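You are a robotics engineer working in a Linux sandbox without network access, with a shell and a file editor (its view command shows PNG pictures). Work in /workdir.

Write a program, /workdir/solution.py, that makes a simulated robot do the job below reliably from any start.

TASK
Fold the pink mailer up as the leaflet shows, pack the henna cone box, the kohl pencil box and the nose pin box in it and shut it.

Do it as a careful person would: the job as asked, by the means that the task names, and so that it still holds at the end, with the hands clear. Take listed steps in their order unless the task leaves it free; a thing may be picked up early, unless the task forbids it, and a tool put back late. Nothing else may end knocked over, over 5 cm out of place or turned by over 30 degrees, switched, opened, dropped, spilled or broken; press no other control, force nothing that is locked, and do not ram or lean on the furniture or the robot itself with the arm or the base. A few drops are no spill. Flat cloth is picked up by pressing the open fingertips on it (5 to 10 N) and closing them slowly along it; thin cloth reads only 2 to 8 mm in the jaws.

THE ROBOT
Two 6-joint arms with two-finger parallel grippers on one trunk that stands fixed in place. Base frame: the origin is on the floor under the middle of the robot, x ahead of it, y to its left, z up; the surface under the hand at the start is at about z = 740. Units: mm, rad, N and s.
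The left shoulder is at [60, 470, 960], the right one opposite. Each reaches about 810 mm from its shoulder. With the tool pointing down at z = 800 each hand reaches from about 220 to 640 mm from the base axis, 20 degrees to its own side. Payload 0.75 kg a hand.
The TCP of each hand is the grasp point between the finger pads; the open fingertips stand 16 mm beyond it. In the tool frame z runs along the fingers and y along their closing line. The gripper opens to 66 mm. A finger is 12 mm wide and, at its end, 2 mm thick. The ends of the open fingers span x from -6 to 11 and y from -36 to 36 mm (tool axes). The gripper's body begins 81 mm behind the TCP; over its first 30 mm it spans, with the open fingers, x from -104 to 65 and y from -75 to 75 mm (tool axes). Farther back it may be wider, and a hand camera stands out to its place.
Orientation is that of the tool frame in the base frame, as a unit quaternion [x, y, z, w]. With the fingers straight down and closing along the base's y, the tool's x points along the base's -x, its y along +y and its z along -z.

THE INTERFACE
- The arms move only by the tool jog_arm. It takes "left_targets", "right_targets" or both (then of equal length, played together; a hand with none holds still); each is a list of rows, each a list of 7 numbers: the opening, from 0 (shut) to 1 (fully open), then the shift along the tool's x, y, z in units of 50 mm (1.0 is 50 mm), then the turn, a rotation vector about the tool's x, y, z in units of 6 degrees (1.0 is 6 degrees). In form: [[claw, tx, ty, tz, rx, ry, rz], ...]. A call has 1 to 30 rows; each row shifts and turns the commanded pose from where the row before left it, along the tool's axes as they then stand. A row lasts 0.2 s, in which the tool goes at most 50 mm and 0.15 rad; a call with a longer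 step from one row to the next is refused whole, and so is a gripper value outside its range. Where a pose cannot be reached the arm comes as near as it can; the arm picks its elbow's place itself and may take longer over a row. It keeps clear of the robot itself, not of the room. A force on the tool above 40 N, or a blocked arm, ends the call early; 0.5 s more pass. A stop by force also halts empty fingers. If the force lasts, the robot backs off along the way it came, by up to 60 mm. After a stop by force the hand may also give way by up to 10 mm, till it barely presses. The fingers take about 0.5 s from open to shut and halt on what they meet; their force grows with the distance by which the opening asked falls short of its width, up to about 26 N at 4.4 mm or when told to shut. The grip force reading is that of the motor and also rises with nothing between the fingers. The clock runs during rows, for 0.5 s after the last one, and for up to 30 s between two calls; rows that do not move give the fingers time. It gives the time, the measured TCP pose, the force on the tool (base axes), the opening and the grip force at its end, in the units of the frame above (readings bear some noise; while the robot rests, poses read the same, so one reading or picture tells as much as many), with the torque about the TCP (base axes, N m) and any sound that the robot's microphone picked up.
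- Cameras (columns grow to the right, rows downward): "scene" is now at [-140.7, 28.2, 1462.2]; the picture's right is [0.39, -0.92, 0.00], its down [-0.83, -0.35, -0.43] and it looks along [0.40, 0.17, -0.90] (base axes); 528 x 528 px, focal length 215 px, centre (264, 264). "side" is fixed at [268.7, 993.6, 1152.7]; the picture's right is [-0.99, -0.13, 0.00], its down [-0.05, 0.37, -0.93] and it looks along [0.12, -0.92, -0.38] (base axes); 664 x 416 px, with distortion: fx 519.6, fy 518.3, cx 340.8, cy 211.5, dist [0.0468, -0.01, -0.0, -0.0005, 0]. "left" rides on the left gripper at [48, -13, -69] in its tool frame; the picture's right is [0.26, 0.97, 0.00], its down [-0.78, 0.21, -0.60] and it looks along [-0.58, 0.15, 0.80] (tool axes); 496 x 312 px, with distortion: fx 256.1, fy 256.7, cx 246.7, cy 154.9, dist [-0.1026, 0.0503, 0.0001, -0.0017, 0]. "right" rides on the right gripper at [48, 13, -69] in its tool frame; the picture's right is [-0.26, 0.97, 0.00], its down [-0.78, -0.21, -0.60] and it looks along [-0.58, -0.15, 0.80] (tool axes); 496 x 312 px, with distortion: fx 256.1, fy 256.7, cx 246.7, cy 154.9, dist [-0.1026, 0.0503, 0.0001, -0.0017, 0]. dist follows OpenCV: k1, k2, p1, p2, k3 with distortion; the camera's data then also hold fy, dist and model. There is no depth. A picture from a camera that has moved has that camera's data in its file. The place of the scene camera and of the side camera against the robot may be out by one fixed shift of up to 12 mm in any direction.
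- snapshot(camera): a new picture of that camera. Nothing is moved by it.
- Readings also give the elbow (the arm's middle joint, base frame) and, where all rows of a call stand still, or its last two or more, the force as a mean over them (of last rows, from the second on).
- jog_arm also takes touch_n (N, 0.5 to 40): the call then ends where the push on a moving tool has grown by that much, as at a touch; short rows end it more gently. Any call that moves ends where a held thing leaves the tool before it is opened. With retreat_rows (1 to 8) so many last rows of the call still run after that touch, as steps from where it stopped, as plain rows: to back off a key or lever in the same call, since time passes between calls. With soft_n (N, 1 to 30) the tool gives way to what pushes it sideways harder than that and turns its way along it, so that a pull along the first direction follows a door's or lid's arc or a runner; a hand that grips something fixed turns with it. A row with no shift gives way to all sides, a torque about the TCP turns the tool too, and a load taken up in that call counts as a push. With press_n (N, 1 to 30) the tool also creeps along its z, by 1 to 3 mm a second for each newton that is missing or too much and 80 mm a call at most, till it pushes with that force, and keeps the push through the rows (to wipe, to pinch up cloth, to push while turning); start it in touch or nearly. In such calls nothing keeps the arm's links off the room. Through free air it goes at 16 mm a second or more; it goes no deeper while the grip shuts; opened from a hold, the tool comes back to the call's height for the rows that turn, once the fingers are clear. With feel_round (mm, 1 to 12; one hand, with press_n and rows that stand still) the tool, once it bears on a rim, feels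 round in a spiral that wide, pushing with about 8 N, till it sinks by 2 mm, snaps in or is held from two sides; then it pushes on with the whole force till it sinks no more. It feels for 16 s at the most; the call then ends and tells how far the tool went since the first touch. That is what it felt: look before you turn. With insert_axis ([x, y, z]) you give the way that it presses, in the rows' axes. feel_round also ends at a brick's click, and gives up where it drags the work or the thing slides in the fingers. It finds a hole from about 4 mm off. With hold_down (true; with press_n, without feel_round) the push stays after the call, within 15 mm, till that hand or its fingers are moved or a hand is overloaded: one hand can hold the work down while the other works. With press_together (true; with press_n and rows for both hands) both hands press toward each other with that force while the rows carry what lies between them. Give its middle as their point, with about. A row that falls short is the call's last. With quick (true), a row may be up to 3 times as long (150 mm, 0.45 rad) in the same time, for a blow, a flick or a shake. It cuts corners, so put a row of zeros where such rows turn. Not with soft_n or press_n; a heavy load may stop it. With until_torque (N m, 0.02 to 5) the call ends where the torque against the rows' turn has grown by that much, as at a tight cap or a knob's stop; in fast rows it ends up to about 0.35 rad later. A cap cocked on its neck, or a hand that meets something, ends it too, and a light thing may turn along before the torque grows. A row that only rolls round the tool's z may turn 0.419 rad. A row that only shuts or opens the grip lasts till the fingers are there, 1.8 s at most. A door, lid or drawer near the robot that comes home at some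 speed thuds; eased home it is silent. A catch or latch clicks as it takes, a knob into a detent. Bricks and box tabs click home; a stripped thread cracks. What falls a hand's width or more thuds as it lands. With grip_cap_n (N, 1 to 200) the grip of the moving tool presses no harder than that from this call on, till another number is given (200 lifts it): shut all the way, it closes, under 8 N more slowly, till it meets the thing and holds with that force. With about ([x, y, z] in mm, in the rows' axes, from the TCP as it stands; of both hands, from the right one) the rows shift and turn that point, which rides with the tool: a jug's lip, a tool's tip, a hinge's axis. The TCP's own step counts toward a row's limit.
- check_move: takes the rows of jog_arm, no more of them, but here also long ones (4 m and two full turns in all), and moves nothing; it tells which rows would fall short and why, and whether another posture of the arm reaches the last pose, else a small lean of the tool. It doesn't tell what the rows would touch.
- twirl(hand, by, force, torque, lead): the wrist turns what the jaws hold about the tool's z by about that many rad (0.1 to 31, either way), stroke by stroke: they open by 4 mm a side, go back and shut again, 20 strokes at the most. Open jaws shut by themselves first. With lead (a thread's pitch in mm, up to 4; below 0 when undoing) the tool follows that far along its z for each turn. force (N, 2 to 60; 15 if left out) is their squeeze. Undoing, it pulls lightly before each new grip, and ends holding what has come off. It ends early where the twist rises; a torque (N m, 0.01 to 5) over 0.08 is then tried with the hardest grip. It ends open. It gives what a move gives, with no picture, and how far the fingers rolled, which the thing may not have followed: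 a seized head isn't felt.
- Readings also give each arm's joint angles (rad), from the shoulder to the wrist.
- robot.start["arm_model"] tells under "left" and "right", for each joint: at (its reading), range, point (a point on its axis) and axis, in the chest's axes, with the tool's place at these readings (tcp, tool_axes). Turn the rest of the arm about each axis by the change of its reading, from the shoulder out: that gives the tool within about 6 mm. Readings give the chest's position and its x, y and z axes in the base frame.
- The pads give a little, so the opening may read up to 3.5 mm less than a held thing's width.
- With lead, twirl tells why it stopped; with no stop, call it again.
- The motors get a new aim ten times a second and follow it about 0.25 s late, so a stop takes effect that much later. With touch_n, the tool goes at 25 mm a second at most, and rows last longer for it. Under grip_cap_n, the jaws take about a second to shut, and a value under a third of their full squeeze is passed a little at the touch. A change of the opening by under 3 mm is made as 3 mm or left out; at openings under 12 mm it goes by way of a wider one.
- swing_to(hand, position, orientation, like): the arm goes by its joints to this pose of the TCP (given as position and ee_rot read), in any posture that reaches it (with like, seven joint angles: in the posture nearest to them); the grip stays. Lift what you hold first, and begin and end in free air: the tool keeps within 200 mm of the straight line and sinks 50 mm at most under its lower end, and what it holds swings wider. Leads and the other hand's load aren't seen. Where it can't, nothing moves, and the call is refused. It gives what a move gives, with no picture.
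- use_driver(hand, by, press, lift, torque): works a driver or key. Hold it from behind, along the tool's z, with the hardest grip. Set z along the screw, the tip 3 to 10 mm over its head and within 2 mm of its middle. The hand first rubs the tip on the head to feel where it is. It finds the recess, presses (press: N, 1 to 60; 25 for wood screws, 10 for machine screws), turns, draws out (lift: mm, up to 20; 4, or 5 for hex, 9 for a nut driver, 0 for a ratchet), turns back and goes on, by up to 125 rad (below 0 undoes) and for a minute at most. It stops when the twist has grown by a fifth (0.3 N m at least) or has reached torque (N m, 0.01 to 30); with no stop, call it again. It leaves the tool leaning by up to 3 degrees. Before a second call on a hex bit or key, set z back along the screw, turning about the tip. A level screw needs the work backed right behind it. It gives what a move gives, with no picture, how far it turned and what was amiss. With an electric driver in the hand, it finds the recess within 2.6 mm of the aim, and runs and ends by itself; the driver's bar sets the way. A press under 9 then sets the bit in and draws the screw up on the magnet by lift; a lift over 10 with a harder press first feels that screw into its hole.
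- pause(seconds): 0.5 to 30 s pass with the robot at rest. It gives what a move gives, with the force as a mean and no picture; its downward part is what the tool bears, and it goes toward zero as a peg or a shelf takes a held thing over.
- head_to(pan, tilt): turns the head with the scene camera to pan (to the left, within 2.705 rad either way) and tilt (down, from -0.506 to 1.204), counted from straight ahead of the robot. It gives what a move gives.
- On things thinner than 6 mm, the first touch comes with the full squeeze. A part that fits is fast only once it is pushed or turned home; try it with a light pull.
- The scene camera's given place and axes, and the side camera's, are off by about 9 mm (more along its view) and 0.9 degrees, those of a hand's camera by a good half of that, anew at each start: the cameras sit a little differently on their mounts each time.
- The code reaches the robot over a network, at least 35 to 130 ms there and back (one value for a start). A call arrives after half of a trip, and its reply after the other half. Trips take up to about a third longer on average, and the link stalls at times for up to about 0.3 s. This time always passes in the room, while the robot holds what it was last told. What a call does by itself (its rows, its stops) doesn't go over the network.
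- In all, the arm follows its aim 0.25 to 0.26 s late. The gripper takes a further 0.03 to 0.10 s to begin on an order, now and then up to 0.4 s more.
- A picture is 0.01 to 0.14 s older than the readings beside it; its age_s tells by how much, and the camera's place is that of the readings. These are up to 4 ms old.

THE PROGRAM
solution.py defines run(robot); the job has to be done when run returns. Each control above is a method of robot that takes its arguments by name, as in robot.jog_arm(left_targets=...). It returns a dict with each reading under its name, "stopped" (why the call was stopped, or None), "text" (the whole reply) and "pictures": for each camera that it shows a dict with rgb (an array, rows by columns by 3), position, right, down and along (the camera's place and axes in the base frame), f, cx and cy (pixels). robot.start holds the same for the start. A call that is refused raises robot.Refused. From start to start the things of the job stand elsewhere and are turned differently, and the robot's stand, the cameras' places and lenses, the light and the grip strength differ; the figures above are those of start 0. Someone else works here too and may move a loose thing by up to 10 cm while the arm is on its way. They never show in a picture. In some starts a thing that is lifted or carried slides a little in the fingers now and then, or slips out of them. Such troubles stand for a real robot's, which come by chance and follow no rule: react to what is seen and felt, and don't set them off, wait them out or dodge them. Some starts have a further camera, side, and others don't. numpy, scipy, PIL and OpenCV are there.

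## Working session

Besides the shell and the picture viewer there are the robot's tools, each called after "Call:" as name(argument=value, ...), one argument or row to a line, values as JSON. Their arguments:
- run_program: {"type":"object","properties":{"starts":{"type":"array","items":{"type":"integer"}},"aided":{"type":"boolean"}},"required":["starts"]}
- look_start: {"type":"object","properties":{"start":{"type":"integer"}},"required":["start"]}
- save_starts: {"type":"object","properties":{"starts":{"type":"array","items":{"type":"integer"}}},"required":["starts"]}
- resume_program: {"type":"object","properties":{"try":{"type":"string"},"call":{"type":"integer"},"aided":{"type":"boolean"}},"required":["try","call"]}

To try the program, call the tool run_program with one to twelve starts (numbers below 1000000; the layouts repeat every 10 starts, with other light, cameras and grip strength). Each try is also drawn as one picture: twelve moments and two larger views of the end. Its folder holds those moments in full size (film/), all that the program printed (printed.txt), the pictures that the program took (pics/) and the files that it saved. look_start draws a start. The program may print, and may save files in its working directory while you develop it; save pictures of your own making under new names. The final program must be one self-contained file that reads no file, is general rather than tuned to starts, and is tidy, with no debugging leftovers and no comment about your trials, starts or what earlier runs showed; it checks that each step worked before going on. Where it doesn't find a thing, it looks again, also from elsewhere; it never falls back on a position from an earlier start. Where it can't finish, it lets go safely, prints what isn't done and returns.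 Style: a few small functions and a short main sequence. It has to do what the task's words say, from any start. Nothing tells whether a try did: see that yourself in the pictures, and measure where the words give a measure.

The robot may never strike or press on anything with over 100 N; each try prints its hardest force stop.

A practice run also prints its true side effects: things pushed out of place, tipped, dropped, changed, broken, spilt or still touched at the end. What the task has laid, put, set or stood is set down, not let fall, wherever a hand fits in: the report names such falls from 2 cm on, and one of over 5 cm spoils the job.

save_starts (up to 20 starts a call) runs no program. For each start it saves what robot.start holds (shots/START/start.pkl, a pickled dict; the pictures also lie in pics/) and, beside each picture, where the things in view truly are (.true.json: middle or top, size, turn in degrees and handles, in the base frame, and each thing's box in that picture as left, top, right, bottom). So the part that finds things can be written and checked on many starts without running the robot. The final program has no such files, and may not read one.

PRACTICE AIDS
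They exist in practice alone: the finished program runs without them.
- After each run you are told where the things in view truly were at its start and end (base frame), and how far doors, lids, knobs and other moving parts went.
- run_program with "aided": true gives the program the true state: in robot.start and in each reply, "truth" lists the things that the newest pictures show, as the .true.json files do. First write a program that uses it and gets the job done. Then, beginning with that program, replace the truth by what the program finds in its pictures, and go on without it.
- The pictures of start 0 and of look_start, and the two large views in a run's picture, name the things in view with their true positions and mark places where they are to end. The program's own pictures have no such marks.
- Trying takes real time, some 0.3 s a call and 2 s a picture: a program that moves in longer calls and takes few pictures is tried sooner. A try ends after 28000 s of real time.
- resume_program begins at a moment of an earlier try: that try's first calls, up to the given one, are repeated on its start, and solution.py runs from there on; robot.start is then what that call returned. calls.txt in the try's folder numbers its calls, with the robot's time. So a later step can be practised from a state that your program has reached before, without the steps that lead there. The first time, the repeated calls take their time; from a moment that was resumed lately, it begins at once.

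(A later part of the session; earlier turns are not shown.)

```bash
cd /workdir && sed -n 420,907p job.py
```

```text
    raise Failed(f"the {arm.name} hand could not {step.__name__.replace('_', ' ')}")


def set_crease(rig):
    """Card springs back less after it has been held bent for a while."""
    rig.robot.pause(seconds=4)
    rig.peek('over')  # dbg


def by_finger(tip, side, gap=JAW):
    """The hand's frame that puts the finger on that side where the tip frame has the middle."""
    return tip @ frame(p=(0, -np.sign(tip[:3, 1] @ side) * gap / 2, 0))


def crease(u, v, towards):
    """A frame on a crease, with its y pointing out along the panel in that compass direction."""
    return flat(u, v, towards - 90, 0)


def polar(r, degrees, behind=0):
    """A place in a crease's frame, r along the raised panel and so far behind its middle."""
    return carry(frame(turn((1, 0, 0), degrees), (0, 0, CARD / 2)), (0, r, -behind))


def upright(p, camera, tilt=5.5, gap=JAW):
    """The hand astride a crease, leaning outwards by tilt, with its outer fingertip at p."""
    return by_finger(hand(p, lean(tilt, 90), (camera, 0, 0)), (0, 1, 0), gap)


def path(keys, steps):
    """Rows of numbers, with so many more filled in between each and the next."""
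    keys = np.array(keys, float)
    return [a + (b - a) * k / steps for a, b in zip(keys, keys[1:]) for k in range(steps)] + [keys[-1]]


def lift_edge(rig, arm, M, r, camera, squeeze, last):
    """Press one finger's pad against the edge of a lying panel and raise it; tells if it is still there."""
    def at(v, w):
        return M @ upright((0, v, w), camera)
    rig.grip({arm: JAW}, rows=2, grip_cap_n=200)
    rig.swing({arm: at(r + 5, 75)})
    rig.move({arm: [at(r + 5, 9)]})
    for w in range(0, -7, -1):
        rig.move({arm: [at(r + 5, w)]}, pace=2, free=False)
        if arm.force[2] > 4.5:
            break
    rig.grip({arm: 0}, rows=3, grip_cap_n=squeeze)
    rig.move({arm: [at(r + 5, 2)]}, pace=1.5, free=False)
    gaps = [arm.gap]  # dbg
    for a in range(9, last + 1, 9):
        way = [at(*polar(r, a + k)[1:] + (16 - 2 * squeeze, 0.5)) for k in (-6, -3, 0)]
        rig.move({arm: way}, pace=1.5 + a / 30, free=False)
        gaps.append(arm.gap)  # dbg
        if arm.gap < 6:
            break
    rig.grip({arm: 0}, rows=3)
    print('lift', w, *[round(g) for g in gaps], arm.gap)  # dbg
    return arm.gap > 0.5


def kink(rig, arm, place, r, camera, last=27):
    """Bend a flat panel a little, so that its edge stays clear of the table; tells whether it came up."""
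    lifted = any(lift_edge(rig, arm, locate(rig) @ place, r, camera, squeeze, last) for squeeze in (5, 6.5, 5.5))
    if lifted:
        set_crease(rig)
    rig.grip({arm: JAW}, rows=2, grip_cap_n=200)
    rig.move({arm: [rig.base @ place @ upright((0, r + 5, 75), camera)]})
    return lifted


def stand_up(rig, arm, place, r, camera, held):
    """Stand up the kinked panel at this crease of the blank; it stays between the fingers, at the angles in held."""
    rig.angles.update({hinge: min(angle, 8) for hinge, angle in held.items()})
    for squeeze in (5.5, 7, 6, 8, 5, 7):
        M = locate(rig) @ place
        if lift_edge(rig, arm, M, r, camera, squeeze, 54):
            rig.move({arm: [M @ upright((0, -6, arm.tip(arm.goal)[2, 3] - TABLE), camera, gap=0)]}, pace=6, free=False)
            rig.grip({arm: 16}, rows=1)
            rig.move({arm: [M @ upright((0, 6, 0.65 * r), camera, gap=16)]}, pace=5, free=False)
            rig.grip({arm: 0}, rows=2)
            if arm.gap > 0.5:
                rig.angles.update(held)
                return locate(rig) @ place
    raise Failed('a panel could not be lifted')


def fold_over(rig, arm, M, r, camera, last, tilt=5.5):
    """Push the panel that stands between the fingers over to the last angle, and let it spring back."""
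    def at(a, r=r):
        return M @ upright(polar(r, a, 2), camera, np.interp(a, (90, 145), (5.5, tilt)), 28)
    way = [at(a) for a in (*range(90, last - 5, 15), last)]
    rig.move({arm: [(way[0], 28)]}, pace=5, free=False)
    rig.push(arm, way[1:], settle=1)
    set_crease(rig)
    rig.move({arm: way[-2::-1] + [at(70), at(60, r + 35), above(at(60, r + 35), 30)]}, pace=12, free=False)


def kink_front(rig):
    """Kink the front wall. Where it is too stiff to come up by its lying edge, an ear gives a better hold."""
    left, right = rig.arms
    for _ in range(4):
        pin(rig, right, posed((50, -30, 3), 40, -80, 180), 25, 90)
        if kink(rig, left, crease(-56.5, 20, 180), 63.1, -1):
            return
        park(rig, left)
        unpin(rig, right, 40)
        pin(rig, right, posed((-5, 60, 3), 38, -80, 180), 25, 90)
        if kink(rig, left, crease(-78, 94.9, 90), 52.8, -1, 18):
            kink(rig, left, crease(-56.5, 111, 180), 60.2, -1)
        unpin(rig, right, 40)
    raise Failed('the front wall cannot be lifted')


def fold_front(rig, arm):
    M = stand_up(rig, arm, crease(-56.5, 20, 180), 63.1, -1, {'front': 80, ('front ear', 1): -3, ('front ear', -1): -3})
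    fold_over(rig, arm, M, 43, -1, 146)


def fold_front_ear(rig, arm):
    s = arm.side

    def behind(a):
        p = carry(folded(('front ear', s), {'front': 84, ('front ear', s): a}), (-70.5, s * 136.9, -0.5))
        return rig.base @ posed(p, 45, np.interp(a, (-10, 70), (100, 70)) * s, -90 * s)
    start = frame(p=(-8, 0, 0)) @ behind(-35)
    rig.grip({arm: 0}, rows=1)
    rig.swing({arm: above(start, 100)})
    rig.move({arm: [start, behind(-35)]})
    rig.move({arm: [behind(a) for a in range(-15, 80, 15)]}, pace=10, free=False)
    rig.push(arm, [behind(a) for a in (90, 105, 120, 130, 136, 140)])
    set_crease(rig)
    rig.move({arm: [behind(a) for a in (120, 100, 80, 60)] + [above(behind(50), 90)]}, pace=12, free=False)


def fold_back_ear(rig, arm):
    s = arm.side
    edge = crease(84, 94.9 * s, 90 * s), 52.8, -s
    kink(rig, arm, *edge)
    fold_over(rig, arm, stand_up(rig, arm, *edge, {('back ear', s): 84}), 40, -s, 154, 20)


def fold_front_and_ears(rig):
    kink_front(rig)
    achieve(rig, fold_front, rig.left, {'front': 83}, 12)
    unpin(rig, rig.right, 20)
    for arm in rig.arms:
        s, other = arm.side, rig.other(arm)
        pin(rig, other, posed((50, -45 * s, 3), 25, -60 * s, 180))
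        achieve(rig, fold_front_ear, arm, {('front ear', s): 84}, 60)
        achieve(rig, fold_back_ear, arm, {('back ear', s): 87})
        park(rig, arm)
        unpin(rig, other)
    park(rig)


# ---------------------------------------------------------------- back wall and side walls

def straighten_front(rig, arm):
    def at(a):
        return rig.base @ posed(carry(folded('front', {'front': a}), (-104.5, 60, -1)), 25, 180)
    rig.grip({arm: 0}, rows=1)
    rig.swing({arm: above(at(60), 80)})
    rig.move({arm: [at(60)]})
    rig.push(arm, [at(a) for a in (75, 85, 93)], pace=5, settle=1)
    set_crease(rig)
    rig.move({arm: [at(65), above(at(60), 80)]}, pace=8, free=False)


def behind_side(rig, arm, outer, inner, tilt, x=42, gap=28):
    """The hand with its outer finger behind a side wall's free end, x from its crease, at these angles."""
    s = arm.side
    angles = {('outer', s): outer, ('top', s): inner / 2, ('inner', s): inner / 2}
    _, v, w = carry(folded(('inner', s), angles), (0, s * (168 + x), -1))
    return rig.base @ astride(s, s * v, w, tilt, -gap)


def raise_side(rig, arm):
    """Take a side wall by its free end, lying or already bent up, and draw it upright."""
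    s, outer = arm.side, rig.angles.get(('outer', arm.side), 0)

    def held(a):
        return rig.base @ astride(s, 98.3 + 66 * np.cos(np.radians(a)), 30 + 61 * np.sin(np.radians(a)))
    if outer < 15:
        stand_up(rig, arm, crease(0, 164.5 * s, 90 * s), 65.7, -s, {('outer', s): 5, ('top', s): 18, ('inner', s): 68})
        rig.grip({arm: 16}, rows=2)
        rig.move({arm: [held(0)]}, pace=5, free=False)
    else:
        inner = rig.fitted['top', s] + rig.fitted['inner', s]
        far, close = (behind_side(rig, arm, outer, inner, np.clip(90 - outer - inner, 0, 55), x, 0) for x in (110, 20))
        rig.grip({arm: JAW}, rows=1, grip_cap_n=200)
        rig.swing({arm: far})
        rig.move({arm: [close]}, pace=12, free=False)
    rig.grip({arm: 0}, rows=3, grip_cap_n=12)
    rig.push(arm, [held(a) for a in np.linspace(min(outer + 15, 90), 90, 6)], pace=6)
    rig.grip({arm: 14}, rows=2)


def crease_side(rig, arm):
    """Raise a side wall, and bend it inwards at all its creases."""
    def at(*key):
        return behind_side(rig, arm, *key)
    raise_side(rig, arm)
    rig.move({arm: [(at(90, 5, 3, 28), 28)]}, pace=4, free=False)
    rig.push(arm, [at(90, *k) for k in ((20, 10, 32), (40, 20, 37), (60, 30), (82, 40), (105, 30), (125, 20))], pace=6)
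    set_crease(rig)
    rig.move({arm: [at(85, 110, 25), at(70, 95, 30), at(55, 80, 30), at(45, 70, 30)]}, pace=8, free=False)
    rig.move({arm: [above(arm.tip(arm.goal), 50)]})
    rig.angles['top', arm.side] = 7


def take_back_ear(rig):
    """Grip the right back ear, as a handle for the back wall; gives the hand's frame for each angle of that wall."""
    arm = rig.right
    for _ in range(3):
        def at(a, base=rig.base):
            p = carry(folded('back', {'back': a}), (101, -94.9, 34))
            return base @ posed(p, np.interp(a, (66, 100), (3, 43)), 180, 180)
        rig.grip({arm: 40}, rows=1, grip_cap_n=200)
        rig.swing({arm: above(at(0), 70)})
        rig.move({arm: [at(0)]}, pace=15)
        rig.grip({arm: 0}, rows=3, grip_cap_n=12)
        if arm.gap > 0.5:
            return at
        let_go(rig, arm)
        locate(rig)
    raise Failed('the back ear is not between the fingers')


def raise_back(rig):
    """Raise the back wall by its ear; the right hand keeps it up and holds the mailer down."""
    left, right = rig.arms
    pin(rig, left, posed((6, 25, 3), 15, 180, 180), height=120)
    at = take_back_ear(rig)
    rig.push(right, [at(a) for a in (10, 20, 30, 40, 50, 60, 66, 66)], pace=6, stride=3)
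    rig.grip({right: 0}, rows=3, grip_cap_n=200)
    rig.move({right: [right.pressing(at(66), (0, 0, -14))]}, pace=3, free=False)
    unpin(rig, left, 75)
    rig.move({left: [frame(p=(0, 25, 140)) @ left.pinned]})
    park(rig, left)
    for angles in ((75, 83), (92,), (100,)):
        rig.move({right: [right.pressing(at(a), (0, 0, -14)) for a in angles]}, pace=5, free=False)
    rig.angles['lid'] = -1
    if not stands(rig, {'back': 88}):
        raise Failed('the back wall is not up')


def close_side(rig, arm):
    """Roll a side wall in over the ears, and keep it pinched."""
    s, rig.clicked = arm.side, False
    keys = path([(147, 84, 212, 10), (111, 93, 176, 10), (70, 88, 132, 18), (58, 77, 104, 25), (57, 68, 100, 18),
                 (59, 52, 100, 8), (65, 39, 100, 2), (75, 33, 100, 0), (89, 31, 100, 0)], 2)

    def at(inner, w, outer, tilt):
        gap = min(JAW, (outer - inner) / np.cos(np.radians(tilt)))
        return rig.base @ astride(s, inner, w, tilt, gap, -11, 30), gap
    for _ in range(3):
        with guarded(rig, arm):
            rig.grip({arm: JAW}, rows=1, grip_cap_n=200)
            rig.swing({arm: above(at(*keys[0])[0], 45)})
            rig.move({arm: [at(*keys[0])]})
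            rig.push(arm, [at(*key) for key in keys[1:]], pace=5, stride=1)
            rig.grip({arm: 0})
            rig.peek('closed')  # dbg
            if not 5 < arm.gap < 18:
                raise Stopped('the side wall is caught')
            return rig.angles.update({('outer', s): 90, ('top', s): 55, ('inner', s): 123,
                                      ('front ear', s): 90, ('back ear', s): 90})
        locate(rig)
    raise Failed(f'the {arm.name} side wall does not close')


def bend_lid_back(rig, arm):
    """Crease the lid backwards, out of the hands' way."""
    def at(a):
        p = carry(folded('lid', {'back': 90, 'lid': -a}), (211.6, -45, CARD + 2))
        return rig.base @ posed(p, np.interp(a, (0, 80), (44, 25)), np.interp(a, (0, 80), (-165, -135)))
    rig.grip({arm: 0}, rows=1)
    rig.swing({arm: frame(p=(-15, 0, 0)) @ at(-12)})
    rig.move({arm: [at(a) for a in range(-10, 101, 10)]}, pace=12, free=False)
    set_crease(rig)
    rig.move({arm: [at(a) for a in range(90, 29, -10)]}, pace=15, free=False)


def press_top(rig, arm):
    """Press on the top of the side wall that the other hand pinches, with the flank of the shut fingers."""
    other, s = rig.other(arm), -arm.side
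    rig.grip({arm: 0}, rows=1, grip_cap_n=200)
    rig.bear(other, (0, 0, -18))
    wall = carry(np.linalg.inv(rig.base), other.tip()[:3, 3])[1]

    def at(beyond, w):
        return rig.base @ posed((15, wall + s * beyond, w), 68, -90 * s, -96 * s)
    rig.swing({arm: at(-75, 150)})
    rig.move({arm: [at(-35, 88), at(11, 80)]}, pace=10, exact=True)
    rig.move({arm: [at(11, 68)]}, pace=3, free=False)
    rig.grip({other: 0}, rows=2, grip_cap_n=10)
    with contextlib.suppress(Stopped):
        for force in (20, 28, 34, 39, 43, 47, 50, 53, 56):
            rig.bear(arm, force * np.array([0.13, 0.22 * s, -1]))
            if arm.force[2] > (31 if rig.clicked else 35) or s * (arm.tip() - other.tip())[1, 3] < 4:
                break
    rig.peek(f'press{force} {rig.clicked}'); print('presser', *[carry(np.linalg.inv(rig.base), a.tip()[:3, 3]) for a in (arm, other)], round(wall, 1))  # dbg
    rig.move({arm: [at(11, 84)]}, pace=3, free=False)
    rig.move({arm: [at(-75, 150)]}, pace=15)
    rig.grip({other: 0}, rows=2, grip_cap_n=200)


def latch_side(rig, arm):
    """Have the other hand press the side wall that this one pinches, till its tabs click into the base."""
    for _ in range(3):
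        press_top(rig, rig.other(arm))
        rig.angles.update({('top', arm.side): 87, ('inner', arm.side): 93, 'front': 88})
        locate(rig)
        if rig.clicked:
            return
    raise Failed(f'the tabs of the {arm.name} side wall do not click')


def fold_walls(rig):
    left, right = rig.arms
    pin(rig, right, posed((40, -40, 3), 25, -60, 180))
    achieve(rig, crease_side, left, {('outer', 1): 48, ('inner', 1): 65}, 30)
    achieve(rig, straighten_front, left, {'front': 84})
    park(rig, left)
    unpin(rig, right)
    park(rig)
    rig.mark('prep')  # dbg
    raise_back(rig)
    close_side(rig, left)
    let_go(rig, right)
    locate(rig)
    achieve(rig, bend_lid_back, right, {'lid': -51})
    latch_side(rig, left)
    rig.mark('left')  # dbg
    achieve(rig, crease_side, right, {('outer', -1): 46, ('inner', -1): 61}, 30)
    close_side(rig, right)
    let_go(rig, left)
    locate(rig)
    latch_side(rig, right)
    let_go(rig, right)
    park(rig)
    with hold_side(rig, left):
        press_top(rig, right)
    if not stands(rig, {('outer', 1): 90, ('outer', -1): 90, 'back': 90, 'front': 90}):
        raise Failed('the walls have sprung open')


# ---------------------------------------------------------------- the lid

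def fold_wing(rig, arm):
    """Turn a wing of the lid up between loose fingers, then squeeze it over from the side."""
    s = arm.side
    lid = locate(rig) @ folded('lid', rig.fitted)

    def around(a, r=14):
        out = polar(1, a) - polar(0, a)
        return lid @ crease(176, 86.9 * s, 90 * s) @ hand(polar(r, a), -out - (skew * s, 0, 0), (-s, 0, 0))

    def across(y, z, tilt, gap):
        tip = by_finger(hand((0, y, z), lean(90 - tilt, 90), (-s, 0, 0)), (0, 0, 1), gap)
        return lid @ crease(186, 86.9 * s, 90 * s) @ tip, gap
    for skew in (0.6, 0.5, 0.4, 0.3, 0.2, 0.1, 0):
        if all(within_reach(arm, frame(p=(6, 0, 0)) @ around(a), 0) for a in (0, 105)):
            break
    rig.grip({arm: 44}, rows=1, grip_cap_n=200)
    rig.swing({arm: above(around(0, 80), 70)})
    if rig.fitted['wing', s] < 30:
        rig.move({arm: [around(0, 80), around(0)]}, pace=15)
        rig.grip({arm: 8}, rows=3)
        rig.move({arm: [around(a) for a in range(15, 106, 15)]}, pace=8, free=False)
        rig.robot.pause(seconds=2)
        rig.move({arm: [(around(a), 22) for a in (90, 70, 50)] + [around(50, 75)]}, pace=12, free=False)
    rig.move({arm: [(around(15, 90), 46), across(75, 25, 8, 46)]})
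    for key in ((30, 25, 6, 46), (14, 33, 3, 48), (0, 37, 0, 48), (-16, 36, 0, 42), (-34, 33, 0, 35), (-56, 25, 0, 25)):
        rig.move({arm: [across(*key)]}, pace=6, free=False)
    set_crease(rig)
    rig.move({arm: [across(-56, 63.5, 0, JAW)]}, pace=6, free=False)
    rig.move({arm: [across(39, 63.5, 0, JAW), above(across(39, 63.5, 0, JAW)[0], 80)]}, pace=15)


def fold_wings(rig):
    for arm in rig.arms:
        square_up(rig)
        rig.angles['lid'] = -46
        achieve(rig, fold_wing, arm, {('wing', arm.side): 89}, 12, hold_side)


def behind_lid(rig, a):
    """The shut left hand behind the lid's edge, with the lid at the angle a."""
    p = carry(folded('lid', {'back': 90, 'lid': a}), (207.6, 62, np.interp(a, (0, 70), (-10, -4))))
    return rig.base @ posed(p, np.interp(a, (-20, 70), (78, 45)), 90)


def raise_lid(rig, arm):
    first = behind_lid(rig, -64)
    rig.grip({arm: 0}, rows=1)
    rig.swing({arm: above(first, 60) @ frame(p=(0, 0, -70))})
    rig.move({arm: [first @ frame(p=(0, 0, -60)), first]}, pace=20)
    rig.move({arm: [behind_lid(rig, a) for a in (*range(-50, 1, 10), 5)]}, pace=10, free=False)
    rig.move({arm: [behind_lid(rig, -15), frame(p=(0, 60, 40)) @ behind_lid(rig, -15)]}, pace=15, free=False)


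def crease_flap(rig, arm):
    """Bend the tuck flap between loose fingers, which reach over its free edge."""
    def around(lid, flap, skew=16, r=8):
        tip = hand((229.2 + r, -15, CARD / 2), turn((0, 0, 1), skew) @ (-1, 0, 0), (0, 1, 0))
        return rig.base @ folded('flap', {'back': 90, 'lid': lid, 'flap': flap}) @ tip
    keys = [around(*key) for key in path([(-8, 0, 35), (-12, 25, 22), (-20, 55, 16), (-32, 88, 16), (-45, 122, 16)], 2)]
    rig.grip({arm: 50}, rows=1)
    rig.swing({arm: keys[0] @ frame(p=(0, 0, -95))})
    rig.move({arm: keys[:1]}, pace=15)
    rig.grip({arm: 7}, rows=3)
    rig.push(arm, keys[1:], pace=8, stride=1)
    set_crease(rig)
    rig.move({arm: [around(-22, 102), around(0, 82), (around(0, 68), 28)]}, pace=10, free=False)
    rig.move({arm: [around(0, 68, r=68)]}, pace=12, free=False)
    rig.move({arm: [frame(p=(0, 130, 0)) @ around(0, 68, r=68)]})


def lower_lid(rig, arm):
    """Crease the lid forwards, so that it rests half shut."""
    first = behind_lid(rig, -36)
    rig.grip({arm: 0}, rows=1)
    rig.swing({arm: first @ frame(p=(0, 0, -75))})
    rig.move({arm: [first]}, pace=20)
    rig.move({arm: [behind_lid(rig, a) for a in range(-30, 61, 10)]}, pace=10, free=False)
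    rig.push(arm, [behind_lid(rig, a) for a in (66, 72)], pace=5, stride=1, settle=1)
    set_crease(rig)
    rig.move({arm: [behind_lid(rig, a) for a in range(60, 9, -10)]}, pace=15, free=False)
    rig.move({arm: [above(arm.tip(arm.goal), 25)]})


def tuck_flap(rig, arm):
    """With one finger on the lid, bend the flap under with the other, lead it behind the front wall and press the lid home."""
    def at(lid, flap=0):
        angles = {'back': 90, 'lid': lid, 'flap': flap}
        rear = carry(folded('lid', angles), (196.2, -25, -0.5))
        front = carry(folded('flap', angles), (262.2, -25, 0)) if flap else rear - (61, 0, 12)
        tip = hand((rear + front) / 2, np.cross((0, 1, 0), rear - front), (0, 1, 0)) @ frame(turn((0, -1, 0), 22))
        return rig.base @ tip @ frame(p=(0, 0, -1)), np.linalg.norm(rear - front)
    keys = [at(*key) for key in path([(37, 62), (42, 80), (45, 96), (46, 110), (54, 111), (62, 111), (71, 108)], 2)]
    rig.grip({arm: keys[0][1]}, rows=1)
    rig.swing({arm: above(keys[0][0], 55)})
    rig.move({arm: keys[:1]}, pace=10)
    for k in range(1, len(keys), 4): rig.push(arm, keys[k:k + 4], pace=4, stride=1); rig.peek(f'flap{k}', names='lid flap')  # dbg
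    keys = keys[:1]  # dbg
    rig.push(arm, keys[1:] + [at(a) for a in (72, 80, 86, 90, 92)], pace=4, stride=1)
    rig.bear(arm, (0, 0, -18))
    set_crease(rig)
    rig.move({arm: [at(80)]}, pace=5, free=False)
    rig.move({arm: [above(at(80)[0], 70)]})


def shut(rig):
    for step, wanted, slack in ((raise_lid, {'lid': -16}, 20), (crease_flap, {'flap': 66}, 25),
                                (lower_lid, {'lid': 33}, 20), (tuck_flap, {'lid': 89, 'flap': 90}, 8)):
        achieve(rig, step, rig.left, wanted, slack, hold_top)
        rig.mark(step.__name__)  # dbg
    rig.robot.pause(seconds=3)
    if not stands(rig, {'lid': 89}, 8):
        raise Failed('the lid does not stay shut')


# ---------------------------------------------------------------- the job

STAGES = {'finding the mailer': get_ready,
          'laying it out': lay_out,
          'folding the front wall and the ears': fold_front_and_ears,
          'folding the back and side walls': fold_walls,
          'folding the wings': fold_wings,
          'packing the boxes': pack,
          'shutting the lid': shut}


def run(robot):
    rig = Rig(robot)
    for k, stage in enumerate(STAGES.values()):
        try:
            stage(rig)
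            rig.mark(stage.__name__)  # dbg
        except (Failed, robot.Refused) as trouble:
            print(f"Stopped: {trouble}. Not done: {', '.join(list(STAGES)[k:])}.")
            print(traceback.format_exc()[-900:]); rig.peek('failed')  # dbg
            for arm in rig.arms:
                with contextlib.suppress(Failed, robot.Refused):
                    withdraw(rig, arm)
            return
    print('The mailer is folded, packed and shut.')
```

```bash
cd /workdir && sed -n 355,486p core.py; cat boxes.py; cat dev.py devsol.py ed.py
```

```text
        arm.lose_command()
        arm.command, arm.load = q, np.zeros(6)

    def swing(self, tips):
        """Take each arm to its frame through free air, by its joints."""
        rows = {}
        for arm, way in {arm: arm.swing(tip) for arm, tip in tips.items()}.items():
            arm.load = np.zeros(6)
            for q in way:
                self.step(rows, {arm: q})
        self.play(rows)
        for arm in tips:
            arm.learn()

    def grip(self, openings, rows=4, **options):
        for arm, opening in openings.items():
            arm.opening = opening
        self.play({arm: [[arm.opening / JAW] + [0] * 6] * rows for arm in openings}, **options)

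    def look(self, arm=None):
        """A picture from the camera of this arm, or else of the scene; its place is as calibrated."""
        name = arm.name if arm else 'scene'
        reply = self.robot.snapshot(camera=name)
        picture = Picture(reply['pictures'][name], self.whites.get(name))
        self.whites[name] = picture.white
        if arm and arm.mount is not None:
            picture.place = arm.tool(arm.q) @ arm.mount
        elif not arm and self.head is not None:
            picture.place = self.head
        self.seen(name, reply, picture)  # dbg
        return picture


def hand(p, point=(0, 0, -1), camera=(-1, 0, 0)):
    """Fingertip frame at p, pointing that way, with the camera towards that side."""
    z = unit(point)
    y = unit(np.cross(z, camera))
    return frame(np.array([np.cross(y, z), y, z]).T, p)


# ---------------------------------------------------------------- pictures

class Picture:
    """A camera's picture, with its colours taken against that of the table."""

    def __init__(self, data, white=None):
        self.data, self.rgb = data, np.float32(data['rgb'])
        self.place = frame(squared([data['right'], data['down'], data['along']]), data['position'])
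        self.white = self.table_colour() if white is None else white
        self.light = self.rgb.mean(2)
        self.hsv = cv2.cvtColor(self.rgb / self.white, cv2.COLOR_RGB2HSV)
        self.pink = np.clip(self.rgb / self.white @ np.float32([1, -1.6, 0.6]), 0, 0.4)
        self.lit = np.float32(cv2.blur(self.hsv[..., 2], (5, 5)) > 0.4)
        dark = cv2.morphologyEx(np.uint8(self.hsv[..., 2] < 0.33), cv2.MORPH_OPEN, np.ones((7, 7), np.uint8))
        self.clear = np.float32(cv2.erode(1 - dark, np.ones((7, 7), np.uint8), borderValue=0))

    def table_colour(self):
        at = self.pixels(list(itertools.product(range(240, 640, 8), range(-480, 480, 8), [TABLE])))
        rgb = np.stack([sample(channel, at) for channel in self.rgb.transpose(2, 0, 1)], 1)
        rgb = rgb[rgb.min(1) > 0.55 * np.maximum(rgb.max(1), np.nanpercentile(rgb, 70))]
        pink = rgb @ (1, -1.6, 0.6) / rgb.sum(1)
        return np.median(rgb[pink < np.percentile(pink, 10) + 0.03], 0)

    def votes(self):
        """1 where the picture shows pink card, -1 where it shows the table, 0 where that cannot be told."""
        hue, saturation, _ = self.hsv.transpose(2, 0, 1)
        card = (self.pink > 0.13) & ((hue > 290) | (hue < 20))
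        return self.lit * (np.float32(card) - ((self.pink < 0.11) & (saturation < 0.35)))

    def pixels(self, points, place=None):
        """Where points show in the picture; NaN far out of view."""
        place, d = self.place if place is None else place, self.data
        seen = (np.asarray(points, float) - place[:3, 3]) @ place[:3, :3]
        xy = seen[..., :2] / np.maximum(seen[..., 2:], 1e-3)
        xy[np.linalg.norm(xy, axis=-1) > 2.2] = np.nan
        x, y, (k1, k2, p1, p2, k3) = xy[..., 0], xy[..., 1], d.get('dist', np.zeros(5))
        r2 = x * x + y * y
        s = 1 + r2 * (k1 + r2 * (k2 + r2 * k3))
        return np.stack([d['f'] * (x * s + 2 * p1 * x * y + p2 * (r2 + 2 * x * x)) + d['cx'],
                         d.get('fy', d['f']) * (y * s + p1 * (r2 + 2 * y * y) + 2 * p2 * x * y) + d['cy']], -1)

    def normals(self, points, along, outward, place=None):
        """Pixels of edge points, and the picture's directions across the edges, outwards."""
        at = self.pixels(points, place)
        tangent = self.pixels(points + 0.5 * along, place) - at
        normal = tangent[:, ::-1] * [1, -1] / (np.linalg.norm(tangent, axis=1, keepdims=True) + 1e-9)
        return at, normal * np.sign(((self.pixels(points + outward, place) - at) * normal).sum(1))[:, None]

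    def on_level(self, pixels, z):
        """The points at the height z that show at these pixels."""
        d = self.data
        lens = np.array([[d['f'], 0, d['cx']], [0, d.get('fy', d['f']), d['cy']], [0, 0, 1]])
        rays = cv2.undistortPoints(np.float32(pixels)[:, None], lens, np.array(d.get('dist', [])))[:, 0]
        rays = np.c_[rays, np.ones(len(rays))] @ self.place[:3, :3].T
        return self.place[:3, 3] + rays * (z - self.place[2, 3]) / np.minimum(rays[:, 2:], -0.05)


def sample(image, pixels):
    at = np.nan_to_num(pixels, nan=-9) - 0.5
    return map_coordinates(image, [at[..., 1], at[..., 0]], order=1, cval=np.nan)


def steps_across(image, at, normal, reach, width, valid=None):
    """Place and size of the largest fall of the image along each normal."""
    t = np.arange(-reach - width, reach + width + 0.01, 0.5)
    line, k = at[:, None] + t[:, None] * normal[:, None], int(4 * width)
    values = sample(image, line)
    if valid is not None:
        values[~(sample(valid, line) > 0.5)] = np.nan
    fall = np.nan_to_num(values[:, :-k] - values[:, k:])
    best, size = fall.argmax(1), fall.max(1)
    weight = np.clip(fall - 0.6 * size[:, None], 0, None) * (np.abs(np.arange(fall.shape[1]) - best[:, None]) <= k)
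    shift = (weight * t[k // 2:-k // 2]).sum(1) / (weight.sum(1) + 1e-9)
    return at + shift[:, None] * normal, np.where((best > 0) & (best < fall.shape[1] - 1), size, 0)


def finger_edges(gap):
    """Points, directions and outward sides of the fingers' outline, in the tool frame."""
    edges = []
    for s in (1, -1):
        for d in np.linspace(3, 38, 12):
            far, near = np.array([-0.358, s * 0.098, -1]), np.array([0.208, s * 0.416, -1])
            edges.append([(-0.88, s * gap / 2, 16) + d * far, far, (-3, 0, 0)])
            edges.append([(8.71, s * (gap / 2 + 2.71), 16) + d * near, near, (0, 3 * s, 0)])
        edges += [[(x, s * gap / 2, 16), (1, 0, 0), (0, 0, 3)] for x in np.linspace(1, 6.7, 6)]
    return np.array(edges, float).transpose(1, 0, 2)


def find_mount(pictures, nominal, gap):
    """The camera's frame on the hand, from the outline of the open fingers."""
    picture, edges = pictures[0], finger_edges(gap)
    dark = -np.max([p.light for p in pictures], axis=0)
from core import *

# name: size, and the least and the most of its hue, saturation and brightness against the table
BOXES = {'kohl pencil box': ((130, 28, 16), (218, 0.4, 0.2), (252, 1, 9)),
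         'henna cone box': ((125, 40, 18), (110, 0.3, 0.2), (168, 1, 9)),
         'nose pin box': ((55, 45, 18), (33, 0.4, 0.5), (68, 1, 9))}


def corners(size):
    return np.array(list(itertools.product((-0.5, 0.5), (-0.5, 0.5), (0, 1)))) * size


def kernel(size):
    return cv2.getStructuringElement(cv2.MORPH_ELLIPSE, (size, size))


def colour_blobs(picture, name):
    """The pixels of each patch in the colour of a box."""
    _, least, most = BOXES[name]
    mask = cv2.inRange(picture.hsv, least, most) & (picture.hsv[..., 1] * picture.hsv[..., 2] > 0.14)
    mask = mask & (cv2.blur(np.float32(mask), (3, 3)) > 0.3)
    count, labels = cv2.connectedComponents(cv2.dilate(mask, kernel(5)))
    hue = (picture.hsv[..., 0] - least[0]) / (most[0] - least[0])
    blobs = [np.argwhere(mask & (labels == k)) for k in range(1, count)]
    return [blob[:, ::-1] + 0.5 for blob in blobs if len(blob) > 25 and 0.2 < np.median(hue[tuple(blob.T)]) < 0.8]


def fit_box(picture, size, blob, level):
    """The frame of a box that fills this patch, and by how many mm its outline misses that of the patch."""
    ways = np.array([(np.cos(a), np.sin(a)) for a in np.radians(range(0, 360, 15))])
    rim = blob[(blob @ ways.T).argmax(0)]
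    seen, extent = sample(picture.clear, rim) > 0.5, (rim * ways).sum(1) + 0.5
    middle = picture.on_level([blob.mean(0)], level + size[2])[0]
    scale = np.linalg.norm(middle - picture.place[:3, 3]) / picture.data['f']
    if seen.sum() < 8 or not 0.15 < len(blob) * scale ** 2 / (size[0] * size[1]) < 4:
        return np.inf, None

    def misses(x):
        outline = picture.pixels(carry(flat(*x, level), corners(size)))
        over = np.nan_to_num((outline @ ways.T).max(0) - extent, nan=50) * scale
        return np.where(seen, over, np.minimum(over, 0.02 * over))
    fit = min((least_squares(misses, [*middle[:2], yaw]) for yaw in (0, 45, 90, 135)), key=lambda f: f.cost)
    return np.sqrt(2 * fit.cost / seen.sum()), flat(*fit.x, level)


def spot_box(picture, name, level, worst):
    """What looks like this box in the picture, as its outline's miss and its frame, the likeliest first."""
    fits = [fit_box(picture, BOXES[name][0], blob, level) for blob in colour_blobs(picture, name)]
    print('spot', name, *[f'{miss:.1f}@{box[:2, 3]}' for miss, box in fits if miss < worst + 4 and abs(box[1, 3]) < 640])  # dbg
    return sorted((fit for fit in fits if fit[0] < worst and apart(fit[1], HOME)[0] < 680), key=lambda fit: fit[0])


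def lies_at(picture, name, box):
    """Whether the colour of this box shows at its place, and does not reach out beyond it."""
    size, shares = BOXES[name][0], []
    for blob in colour_blobs(picture, name):
        points = [carry(np.linalg.inv(box), picture.on_level(blob, box[2, 3] + z)) for z in (0, 6, 12, size[2])]
        inside = np.all(np.abs(points)[..., :2] < np.add(size[:2], 20) / 2, axis=2).any(0)
        shares += list(inside) if inside.any() else []
    print('lies', name, len(shares), np.mean(shares or [0]).round(2))  # dbg
    return len(shares) > 500 and np.mean(shares) > 0.93
from core import *
import pickle
np.set_printoptions(precision=1,suppress=True,linewidth=200)
SHORT={'left':'L','right':'R','front':'F','back':'B','ear':'e','wall':'','outer':'o','inner':'i','top':'t','lid':'lid','wing':'w','tuck':'','flap':'flap'}
N=[0]
TN={'front wall':'front','back wall':'back','lid':'lid','lid tuck flap':'flap','tuck flap':'flap'}
for w,s_ in (('left',1),('right',-1)):
    TN.update({f'{w} outer wall':('outer',s_),f'{w} wall top':('top',s_),f'{w} inner wall':('inner',s_),f'{w} front ear':('front ear',s_),f'{w} back ear':('back ear',s_),f'{w} lid wing':('wing',s_)})
def short(n): return n if isinstance(n,str) else 'LR'[n[1]<0]+''.join(w[0] for w in n[0].split())
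def truth(rig,cams=('side',),tag=None,known={}):
    T=dict(known)
    for c in cams:
        r=rig.robot.snapshot(camera=c)
        for t in r.get('truth',[]): T[t['name']]=t
        if tag and c==cams[0]: N[0]+=1;cv2.imwrite(f's{N[0]:03d}_{tag}_{c}.jpg',r['pictures'][c]['rgb'][:,:,::-1])
    A={TN[n[12:]]:t['now'] for n,t in T.items() if 'now' in t and n.startswith('pink')}
    P,Q=[],[]
    for n,t in T.items():
        if 'now' in t and n.startswith('pink'):
            k=TN[n[12:]];par,piv,ax,out=PANELS[k]
            if par=='base': P.append((*piv,1.5));Q.append(t['pivot'])
    m=T.get('pink mailer');B=None
    if m: P.append((0,0,1.5));Q.append(m['centre'])
    for n,t in T.items():
        if 'now' in t and n.startswith('pink'):
            k=TN[n[12:]];par,piv,ax,out=PANELS[k]
            if par!='base' and par in A and (PANELS[par][0]=='base' or PANELS[par][0] in A):
                pv={'wing':(172.5,piv[1]),'front ear':(-88.7,piv[1]),'back ear':(88.7,piv[1])}.get(k[0],piv)
                if k[0] not in ('wing','front ear','back ear'): P.append(carry(folded(par,A),(*pv,1.5)));Q.append(t['pivot'])
    if len(P)>=2 or m:
        P=np.array(P);Q=np.array(Q);f=least_squares(lambda x:np.r_[(carry(flat(*x),P)-Q)[:,:2].ravel(),(x[2]-m['yaw']-90) if m else 0],[*Q.mean(0)[:2],0]);B=flat(*f.x)
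    rig.A,rig.T=A,T
    return B,A
def fmt(A,names=None): return ' '.join(f'{short(k)}={v:.0f}' for k,v in A.items() if (abs(v)>=0.6 if names is None else short(k) in names.split()))
def pose(B): return None if B is None else np.array([*B[:2,3],np.degrees(np.arctan2(B[1,0],B[0,0]))])

def cam(rig): return 'side' if 'side' in rig.robot.start['pictures'] else 'scene'
def peek(rig,tag,names=None):
    B,A=truth(rig,(cam(rig),),tag.replace(' ','_'));print(f'[{N[0]}]',tag,pose(B),fmt(A,names) if names else news(rig,A),'F',*[a.force.round().astype(int) for a in rig.arms],'gap',*[round(a.gap) for a in rig.arms]);return B
Rig.peek=peek
LAST={}
def news(rig,A):
    out={k:v for k,v in A.items() if abs(v-LAST.get(k,0))>=2};LAST.update(out);return ' '.join(f'{short(k)}={v:.0f}' for k,v in out.items())
K=[0];SEEN={};ERR=[]
def seen(rig,name,reply,picture):
    for t in reply.get('truth',[]): SEEN[t['name']]=t
Rig.seen=seen
def box(rig,name,T):
    t=SEEN.get(name)
    print('box',name[:5],pose(T),*(('err',pose(T)[:2]-t['centre'][:2],round((pose(T)[2]-t['yaw']+90)%180-90),'tilt',t['tilt']) if t else ()))
Rig.box=box
def where(): return '.'.join(f.name for f in traceback.extract_stack() if f.filename.endswith('job.py') and f.name not in ('run','achieve'))
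def state(rig): return {**{k:v for k,v in rig.__dict__.items() if k not in ('robot','reply','pictures')},'surveys':[0]*len(rig.surveys)}
def record(rig,B,A):
    K[0]+=1
    pickle.dump(dict(tag=where(),B=B,A=A,fit=(rig.base,rig.fitted),prior=dict(rig.angles),pics=[dict(data={**p.data,'rgb':cv2.imencode('.png',p.data['rgb'])[1]},place=p.place,white=p.white) for p in rig.pictures],
        arms=[dict(tip=a.tip(),gap=a.gap,force=a.force,q=a.q) for a in rig.arms],clock=rig.reply['clock'],state=state(rig)),open(f'view{K[0]:03d}.pkl','wb'))
import builtins
real=builtins.print
def watch():
    import core,boxes,job,dev
    def to_file(*a):
        real(*a,file=open('log.txt','a'))
        if str(a[0]).startswith(('Stopped','The mailer')): real(*a)
    for m in (core,boxes,job,dev): m.print=to_file
    def locate(rig,*o):
        SEEN.clear();before=rig.base;B=core.locate(rig,*o);T,A=truth(rig,(),known=SEEN);SEEN.clear();record(rig,T,A)
        if T is not None:
            ERR.append(pose(B)-pose(T));d=ERR[-1]-np.median(ERR[-9:],0)
            if np.abs(d).max()>2.5: print('LOC',K[0],where(),d)
        elif not near(before,B,8): print('JUMP',K[0],where(),pose(before),pose(B))
        return B
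    def measure(rig,h):
        a=core.measure(rig,h);t=rig.A.get(h);print('meas',K[0],short(h),round(a),t);return a
    job.locate,job.measure=locate,measure
    jog=Rig.jog
    def traced(rig,rows,**o):
        r=jog(rig,rows,**o);t=rig.reply['text'];I=np.linalg.inv(rig.base)
        st=[f for f in traceback.extract_stack() if f.filename.endswith('job.py') and f.name not in ('run','achieve')]
        real(f"{rig.reply['clock']:.1f}",'.'.join(f.name for f in st[-2:])+(f':{st[-1].lineno}' if st else ''),''.join(a.name[0] for a in rows),
             *[' '.join(f'{x:.0f}' for x in carry(I,a.tip()[:3,3]))+' F'+','.join(f'{x:.0f}' for x in a.force)+f' g{a.gap:.0f} |' for a in rig.arms],
             'STOP '+r[:70] if r else '','CLICK' if 'click' in t else '',t[t.index('out of reach')-12:][:190] if 'out of reach' in t else '',file=open('trace.txt','a'))
        return r
    Rig.jog=traced
def mark(rig,tag):
    rig.peek('== '+tag);print('   at',pose(rig.base),'err',np.median(ERR[-9:],0) if ERR else '','t',round(rig.reply['clock']))
    c=rig.robot.pause(seconds=0.5)['clock']
    pickle.dump((c,state(rig)),open(f'state_{tag}.pkl','wb'))
Rig.mark=mark
def resume(robot,run,tag):
    import glob
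    rig=Rig.__new__(Rig);rig.robot=robot;rig.__dict__.update(pickle.load(open(glob.glob(f'/workdir/runs/{run}*')[0]+f'/state_{tag}.pkl','rb'))[1]);return rig
import sys; sys.path.insert(0,'/workdir')
import dev, job
def run(robot):
    dev.watch(); job.run(robot)
def edit(fn,*pairs):
    s=open(fn).read()
    for a,b in pairs:
        assert s.count(a)==1,(s.count(a),a)
        s=s.replace(a,b)
    open(fn,'w').write(s)
def func(fn,name,new):
    """replace top-level def name (with decorator-less start) by new text"""
    import re
    s=open(fn).read();i=s.index(f'\ndef {name}(')+1;j=s.index('\n\n\n',i)
    open(fn,'w').write(s[:i]+new.strip('\n')+s[j:])
```

```bash
cd /workdir && cat cq2.py; cat clear.py; cat dry.py; cat hh.py; ls runs | tail -14
```

```text
from dev import *
import glob,sys
for d in sorted(glob.glob(f'runs/{sys.argv[1]}*')):
    stops=[(float(l.split()[0]),l.split()[1].split('.')[-1],l[l.index('STOP'):].split('(')[1][0]+('H' if 'held' in l else 'F'),[x for x in l.split() if x[0]=='F']) for l in open(d+'/trace.txt') if 'STOP' in l]
    T=[s[0] for s in stops];R={}
    for f in sorted(glob.glob(d+'/view*.pkl')):
        v=pickle.load(open(f,'rb'));n=int(np.searchsorted(T,v['clock']+0.05))
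        for k,a in enumerate(v['state']['arms']):
            if a.tip()[2,3]<TABLE+70 or np.abs(a.force).max()>8 or not a.sense[1] or a.load.any(): continue
            w=carry(a.forward(a.goal)[0],(0,0,-200))-a.pivots[1];back,on=Arm.LAG-np.outer([1,0],[0,8.8e-5*np.hypot(*w[:2]),0,0,0,0])
            R.setdefault((n,k),{})[tuple(a.command)]=1000*(a.command-a.q-(on+back)/2-a.sense*(on-back)/2)
    for n in range(len(T)+1):
        o=[np.median(list(R[n,k].values()),0).round().astype(int) if len(R.get((n,k),[]))>=2 else None for k in (0,1)]
        if any(x is not None for x in o): print(d[-2:],*(stops[n-1][1:3] if n else ('start',)),*o,*(stops[n-1][3] if n else ()))
from dev import *
from scipy.spatial import cKDTree
def _box(x,y,z,n=6):
    g=[np.linspace(a,b,max(2,int(abs(b-a)/n)+1)) for a,b in (x,y,z)]
    P=np.stack(np.meshgrid(*g,indexing='ij'),-1);m=np.zeros(P.shape[:3],bool);m[[0,-1]]=m[:,[0,-1]]=m[:,:,[0,-1]]=True
    return P[m]
import functools
@functools.cache
def hand_points(gap,side=1):
    out={}
    for s,n in ((1,'+'),(-1,'-')):
        f=[]
        for d in np.r_[0:70:2.5]:
            for x in np.linspace(-4.6-0.358*min(d,62),5+0.208*min(d,62),3+int(d/8)):
                for y in (0,1+0.41*min(d,58)): f.append((x,s*(gap/2+y),-d))
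        f=np.array(f);out['tip'+n]=f[f[:,2]>-9];out['fin'+n]=np.r_[f[f[:,2]<=-9],_box((-22,18),(s*gap/2,s*(gap/2+25)),(-88,-70))]
    out['rail']=_box((-22,16),(-76,76),(-113,-89))
    out['cam']=_box((20,61),(-13*side-12,-13*side+12),(-110,-87))
    out['d405']=_box((-119,-25),(-22,22),(-155,-112),9)
    out['body']=_box((-32,22),(-22,22),(-235,-113),9)
    return out
def panel_dist(P,name,A):
    T=folded(name,A);Q=carry(np.linalg.inv(T),P);poly=np.array(PANELS[name][3],float)
    a,b=poly,np.roll(poly,-1,0);d=b-a
    t=np.clip(((Q[:,None,:2]-a)*d).sum(2)/(d*d).sum(1),0,1);e=np.linalg.norm(Q[:,None,:2]-a-t[...,None]*d,axis=2).min(1)
    cr=d[:,0]*(Q[:,None,1]-a[:,1])-d[:,1]*(Q[:,None,0]-a[:,0]);ins=(cr>=0).all(1)|(cr<=0).all(1)
    return np.hypot(np.where(ins,0,e),np.maximum(np.abs(Q[:,2]-1.5)-1.5,0))
from job import *
_st=pickle.load(open('/workdir/shots/16/start.pkl','rb'))
ARMS={1:Arm('left',_st),-1:Arm('right',_st)}
W={1:1,-1:1}
def check(hands,A,B=HOME,skip=(),lim=10,q={}):
    """hands: {side:(tip frame in base, gap)} -> {what:clearance}"""
    out={};pts={}
    for s,(T,gap) in hands.items():
        n='LR'[s<0];arm=ARMS[s];hp={k:carry(T,v) for k,v in hand_points(gap,s).items()};pts[s]=np.concatenate(list(hp.values()))
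        j=arm.solve(T,q[s]) if q.get(s) is not None else arm.solve(T,arm.zero,anew=W[s])
        if j is None: out[n+' IK']=-99
        else:
            if q.get(s) is not None and np.abs(j-q[s]).max()>0.6: out[n+' jump']=-np.abs(j-q[s]).max()
            if abs(j[4])<0.2: out[n+' sing']=abs(j[4])
        q[s]=j
        for k,P in hp.items():
            Q=carry(np.linalg.inv(B),P)
            if k[:3] not in('tip','fin'): out[f'{n}{k}/table']=Q[:,2].min()
            elif Q[:,2].min()<0: out[f'{n}{k}/table']=Q[:,2].min()
            out[f'{n}{k}/plate']=np.hypot(np.maximum(P[:,0]-165,0),np.maximum(P[:,2]-835,0)).min()-12
            for name in PANELS:
                if np.linalg.norm(Q.mean(0)-carry(folded(name,A),(*np.mean(PANELS[name][3],0),0)))>210: continue
                key=f'{n}{k}/{short(name)}'
                if not any(x in key for x in skip): out[key]=panel_dist(Q,name,A).min()
    if len(pts)==2: out['hands']=cKDTree(pts[1]).query(pts[-1])[0].min()-25
    return {k:v for k,v in out.items() if v<lim}
def sweep(states,skip=(),lim=8,B=HOME):
    worst={};q={}
    for lab,hands,A in states:
        for k,v in check(hands,A,B,skip,lim,q).items(): worst.setdefault(k,[]).append((v,str(lab)))
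    print('; '.join(f'{k} {min(v)[0]:.0f}@{min(v)[1]}[{v[0][1]}..{v[-1][1]}]' for k,v in sorted(worst.items(),key=lambda kv:min(kv[1])[0])) or 'clear',{s:None if j is None else j.round(1).tolist() for s,j in q.items()})

def best(make,grid,A,skip=(),n=4,B=HOME,cap=25):
    res=[]
    for g in itertools.product(*grid):
        c=check(make(*g),A,B,skip,cap,{});k=min(c,key=c.get) if c else '';res.append((round(min(c.values(),default=cap),1),g,k))
    res.sort(key=lambda r:-r[0]);return ' | '.join(f'{r[0]} {r[1]} {r[2]}' for r in res[:n])
def swings(s,poses,gap,A,other=None,skip=(),lim=10,B=HOME):
    arm=ARMS[s];arm.goal=arm.solve(poses[0],arm.zero,anew=1);st=[]
    for i,T in enumerate(poses[1:]):
        W_=arm.swing(T)
        st+=[(f'{i}.{k*10//len(W_)}',{s:(arm.tip(q),gap),**({-s:other} if other else {})},A) for k,q in enumerate(W_)];arm.goal=W_[-1]
    worst={}
    for lab,hands,A in st:
        for k,v in check(hands,A,B,skip,lim,{}).items():
            if k[0]=='LR'[s<0] or k=='hands': worst.setdefault(k,[]).append((v,lab))
    print('; '.join(f'{k} {min(v)[0]:.0f}@{min(v)[1]}' for k,v in sorted(worst.items(),key=lambda kv:min(kv[1])[0]) if 'sing' not in k) or 'clear')
BOX={'front':90,'back':90,**{(n,s):90 for n in ('outer','top','inner','front ear','back ear','wing') for s in (1,-1)}}
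from clear import *
import job,types,sys,copy
class Fake(Rig):
    def __init__(s,base):
        Rig.__init__(s,types.SimpleNamespace(start=_st_,pause=lambda **k:0));s.base=base;s.log=[]
        for a in s.arms: a.goal=a.q=a.command=a.solve(parked(a),a.zero,anew=1)
        s.fitted={**BOX,'lid':-55,('wing',1):0,('wing',-1):0}
    def step(s,rows,goals,pace=48):
        for a,q in goals.items(): a.goal=q;rows.setdefault(a,[]).append(0)
        s.log.append([(a.goal,a.opening) for a in s.arms])
    def play(s,rows,**k):
        s.clicked=True
        for a in s.arms: a.q=a.goal;a.gap=max(a.opening,8);a.force=np.array([0,0,36.])
    def peek(s,*a,**k): pass
    mark=peek
import clear;_st_=clear._st
job.locate=lambda rig,*o:rig.base;job.stands=lambda *a:True;job.print=lambda *a:0
def held(h,side):
    def f(r):
        with h(r,r.arms[side]): pass
    return f
def wing(k,lid):
    def f(r): r.fitted['lid']=lid;fold_wing(r,r.arms[k])
    return f
S={'kink':kink_front,'pinF':lambda r:pin(r,r.right,posed((50,-30,3),40,-80,180),26,90),'front':lambda r:fold_front(r,r.left),
 'pinR':lambda r:pin(r,r.right,posed((50,-45,3),25,-60,180)),'pinL':lambda r:pin(r,r.left,posed((50,45,3),25,60,180)),
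 'straighten':lambda r:straighten_front(r,r.left),'raise_back':raise_back,'bend':lambda r:bend_lid_back(r,r.right),'square':square_up}
for k,n in enumerate('LR'):
    for f in (fold_front_ear,fold_back_ear,crease_side): S[f.__name__+n]=lambda r,f=f,k=k:f(r,r.arms[k])
    S['close+latch'+n]=lambda r,k=k:(close_side(r,r.arms[k]),latch_side(r,r.arms[k]))
    for lid in (-60,-44): S[f'wing{n}{lid}']=wing(k,lid)
for f in (raise_lid,crease_flap,lower_lid,tuck_flap): S[f.__name__]=lambda r,f=f:f(r,r.left)
def ok(f,d):
    try: r=Fake(HOME@flat(*d,0));f(r);return r
    except Failed as e: return None
if __name__=='__main__':
    for n,f in S.items():
        if sys.argv[1:] and not any(a in n for a in sys.argv[1:]): continue
        bad=[]
        for sx,sy,sw in itertools.product((-1,1),repeat=3):
            if not ok(f,(20*sx,20*sy,8*sw)):
                lim=max([t for t in (0,0.25,0.5,0.75) if ok(f,np.array((20*sx,20*sy,8*sw))*t)],default=-1);bad.append(''.join('-+'[s>0] for s in (sx,sy,sw))+f':{lim}')
        print(n,*bad,flush=True)
from dry import *
import inspect
class F2(Fake):
    def step(s,rows,goals,pace=48):
        Fake.step(s,rows,goals,pace)
        st=[f for f in traceback.extract_stack() if f.filename.endswith('job.py') and f.name not in('achieve',)]
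        s.log[-1].append('.'.join(f.name for f in st[-2:])+f':{st[-1].lineno}'+''.join(a.name[0] for a in goals))
Arm.pressing=lambda s,tip,force,point=None:above(tip,-4)
def body(arm,q,gap):
    T=arm.tip(q);return {k:carry(T,v) for k,v in hand_points(int(max(gap,4)),arm.side).items()}
def hh(fs,lim=30,d=(0,0,0)):
    r=F2(HOME@flat(*d,0))
    for f in fs: f(r)
    W={}
    for (ql,gl),(qr,gr),tag in r.log:
        L,R=body(r.left,ql,gl),body(r.right,qr,gr)
        t=cKDTree(np.concatenate(list(R.values())));names=np.concatenate([[k]*len(v) for k,v in R.items()])
        for k,v in L.items():
            dd,ii=t.query(v,distance_upper_bound=lim);j=dd.argmin()
            if dd[j]<W.get(tag,(lim,))[0]: W[tag]=(round(dd[j]),k,str(names[ii[j]]),carry(np.linalg.inv(r.base),v[j]).round())
    for k,v in W.items(): print(k,*v)
if __name__=='__main__': hh([globals()[n] for n in sys.argv[1:]] or [fold_front_and_ears,fold_walls,fold_wings,shut],40)
084_start27
084_start28
084_start29
084_start32
085_start30
085_start31
085_start33
085_start34
085_start35
085_start36
085_start37
085_start38
085_start39
085_start42
```

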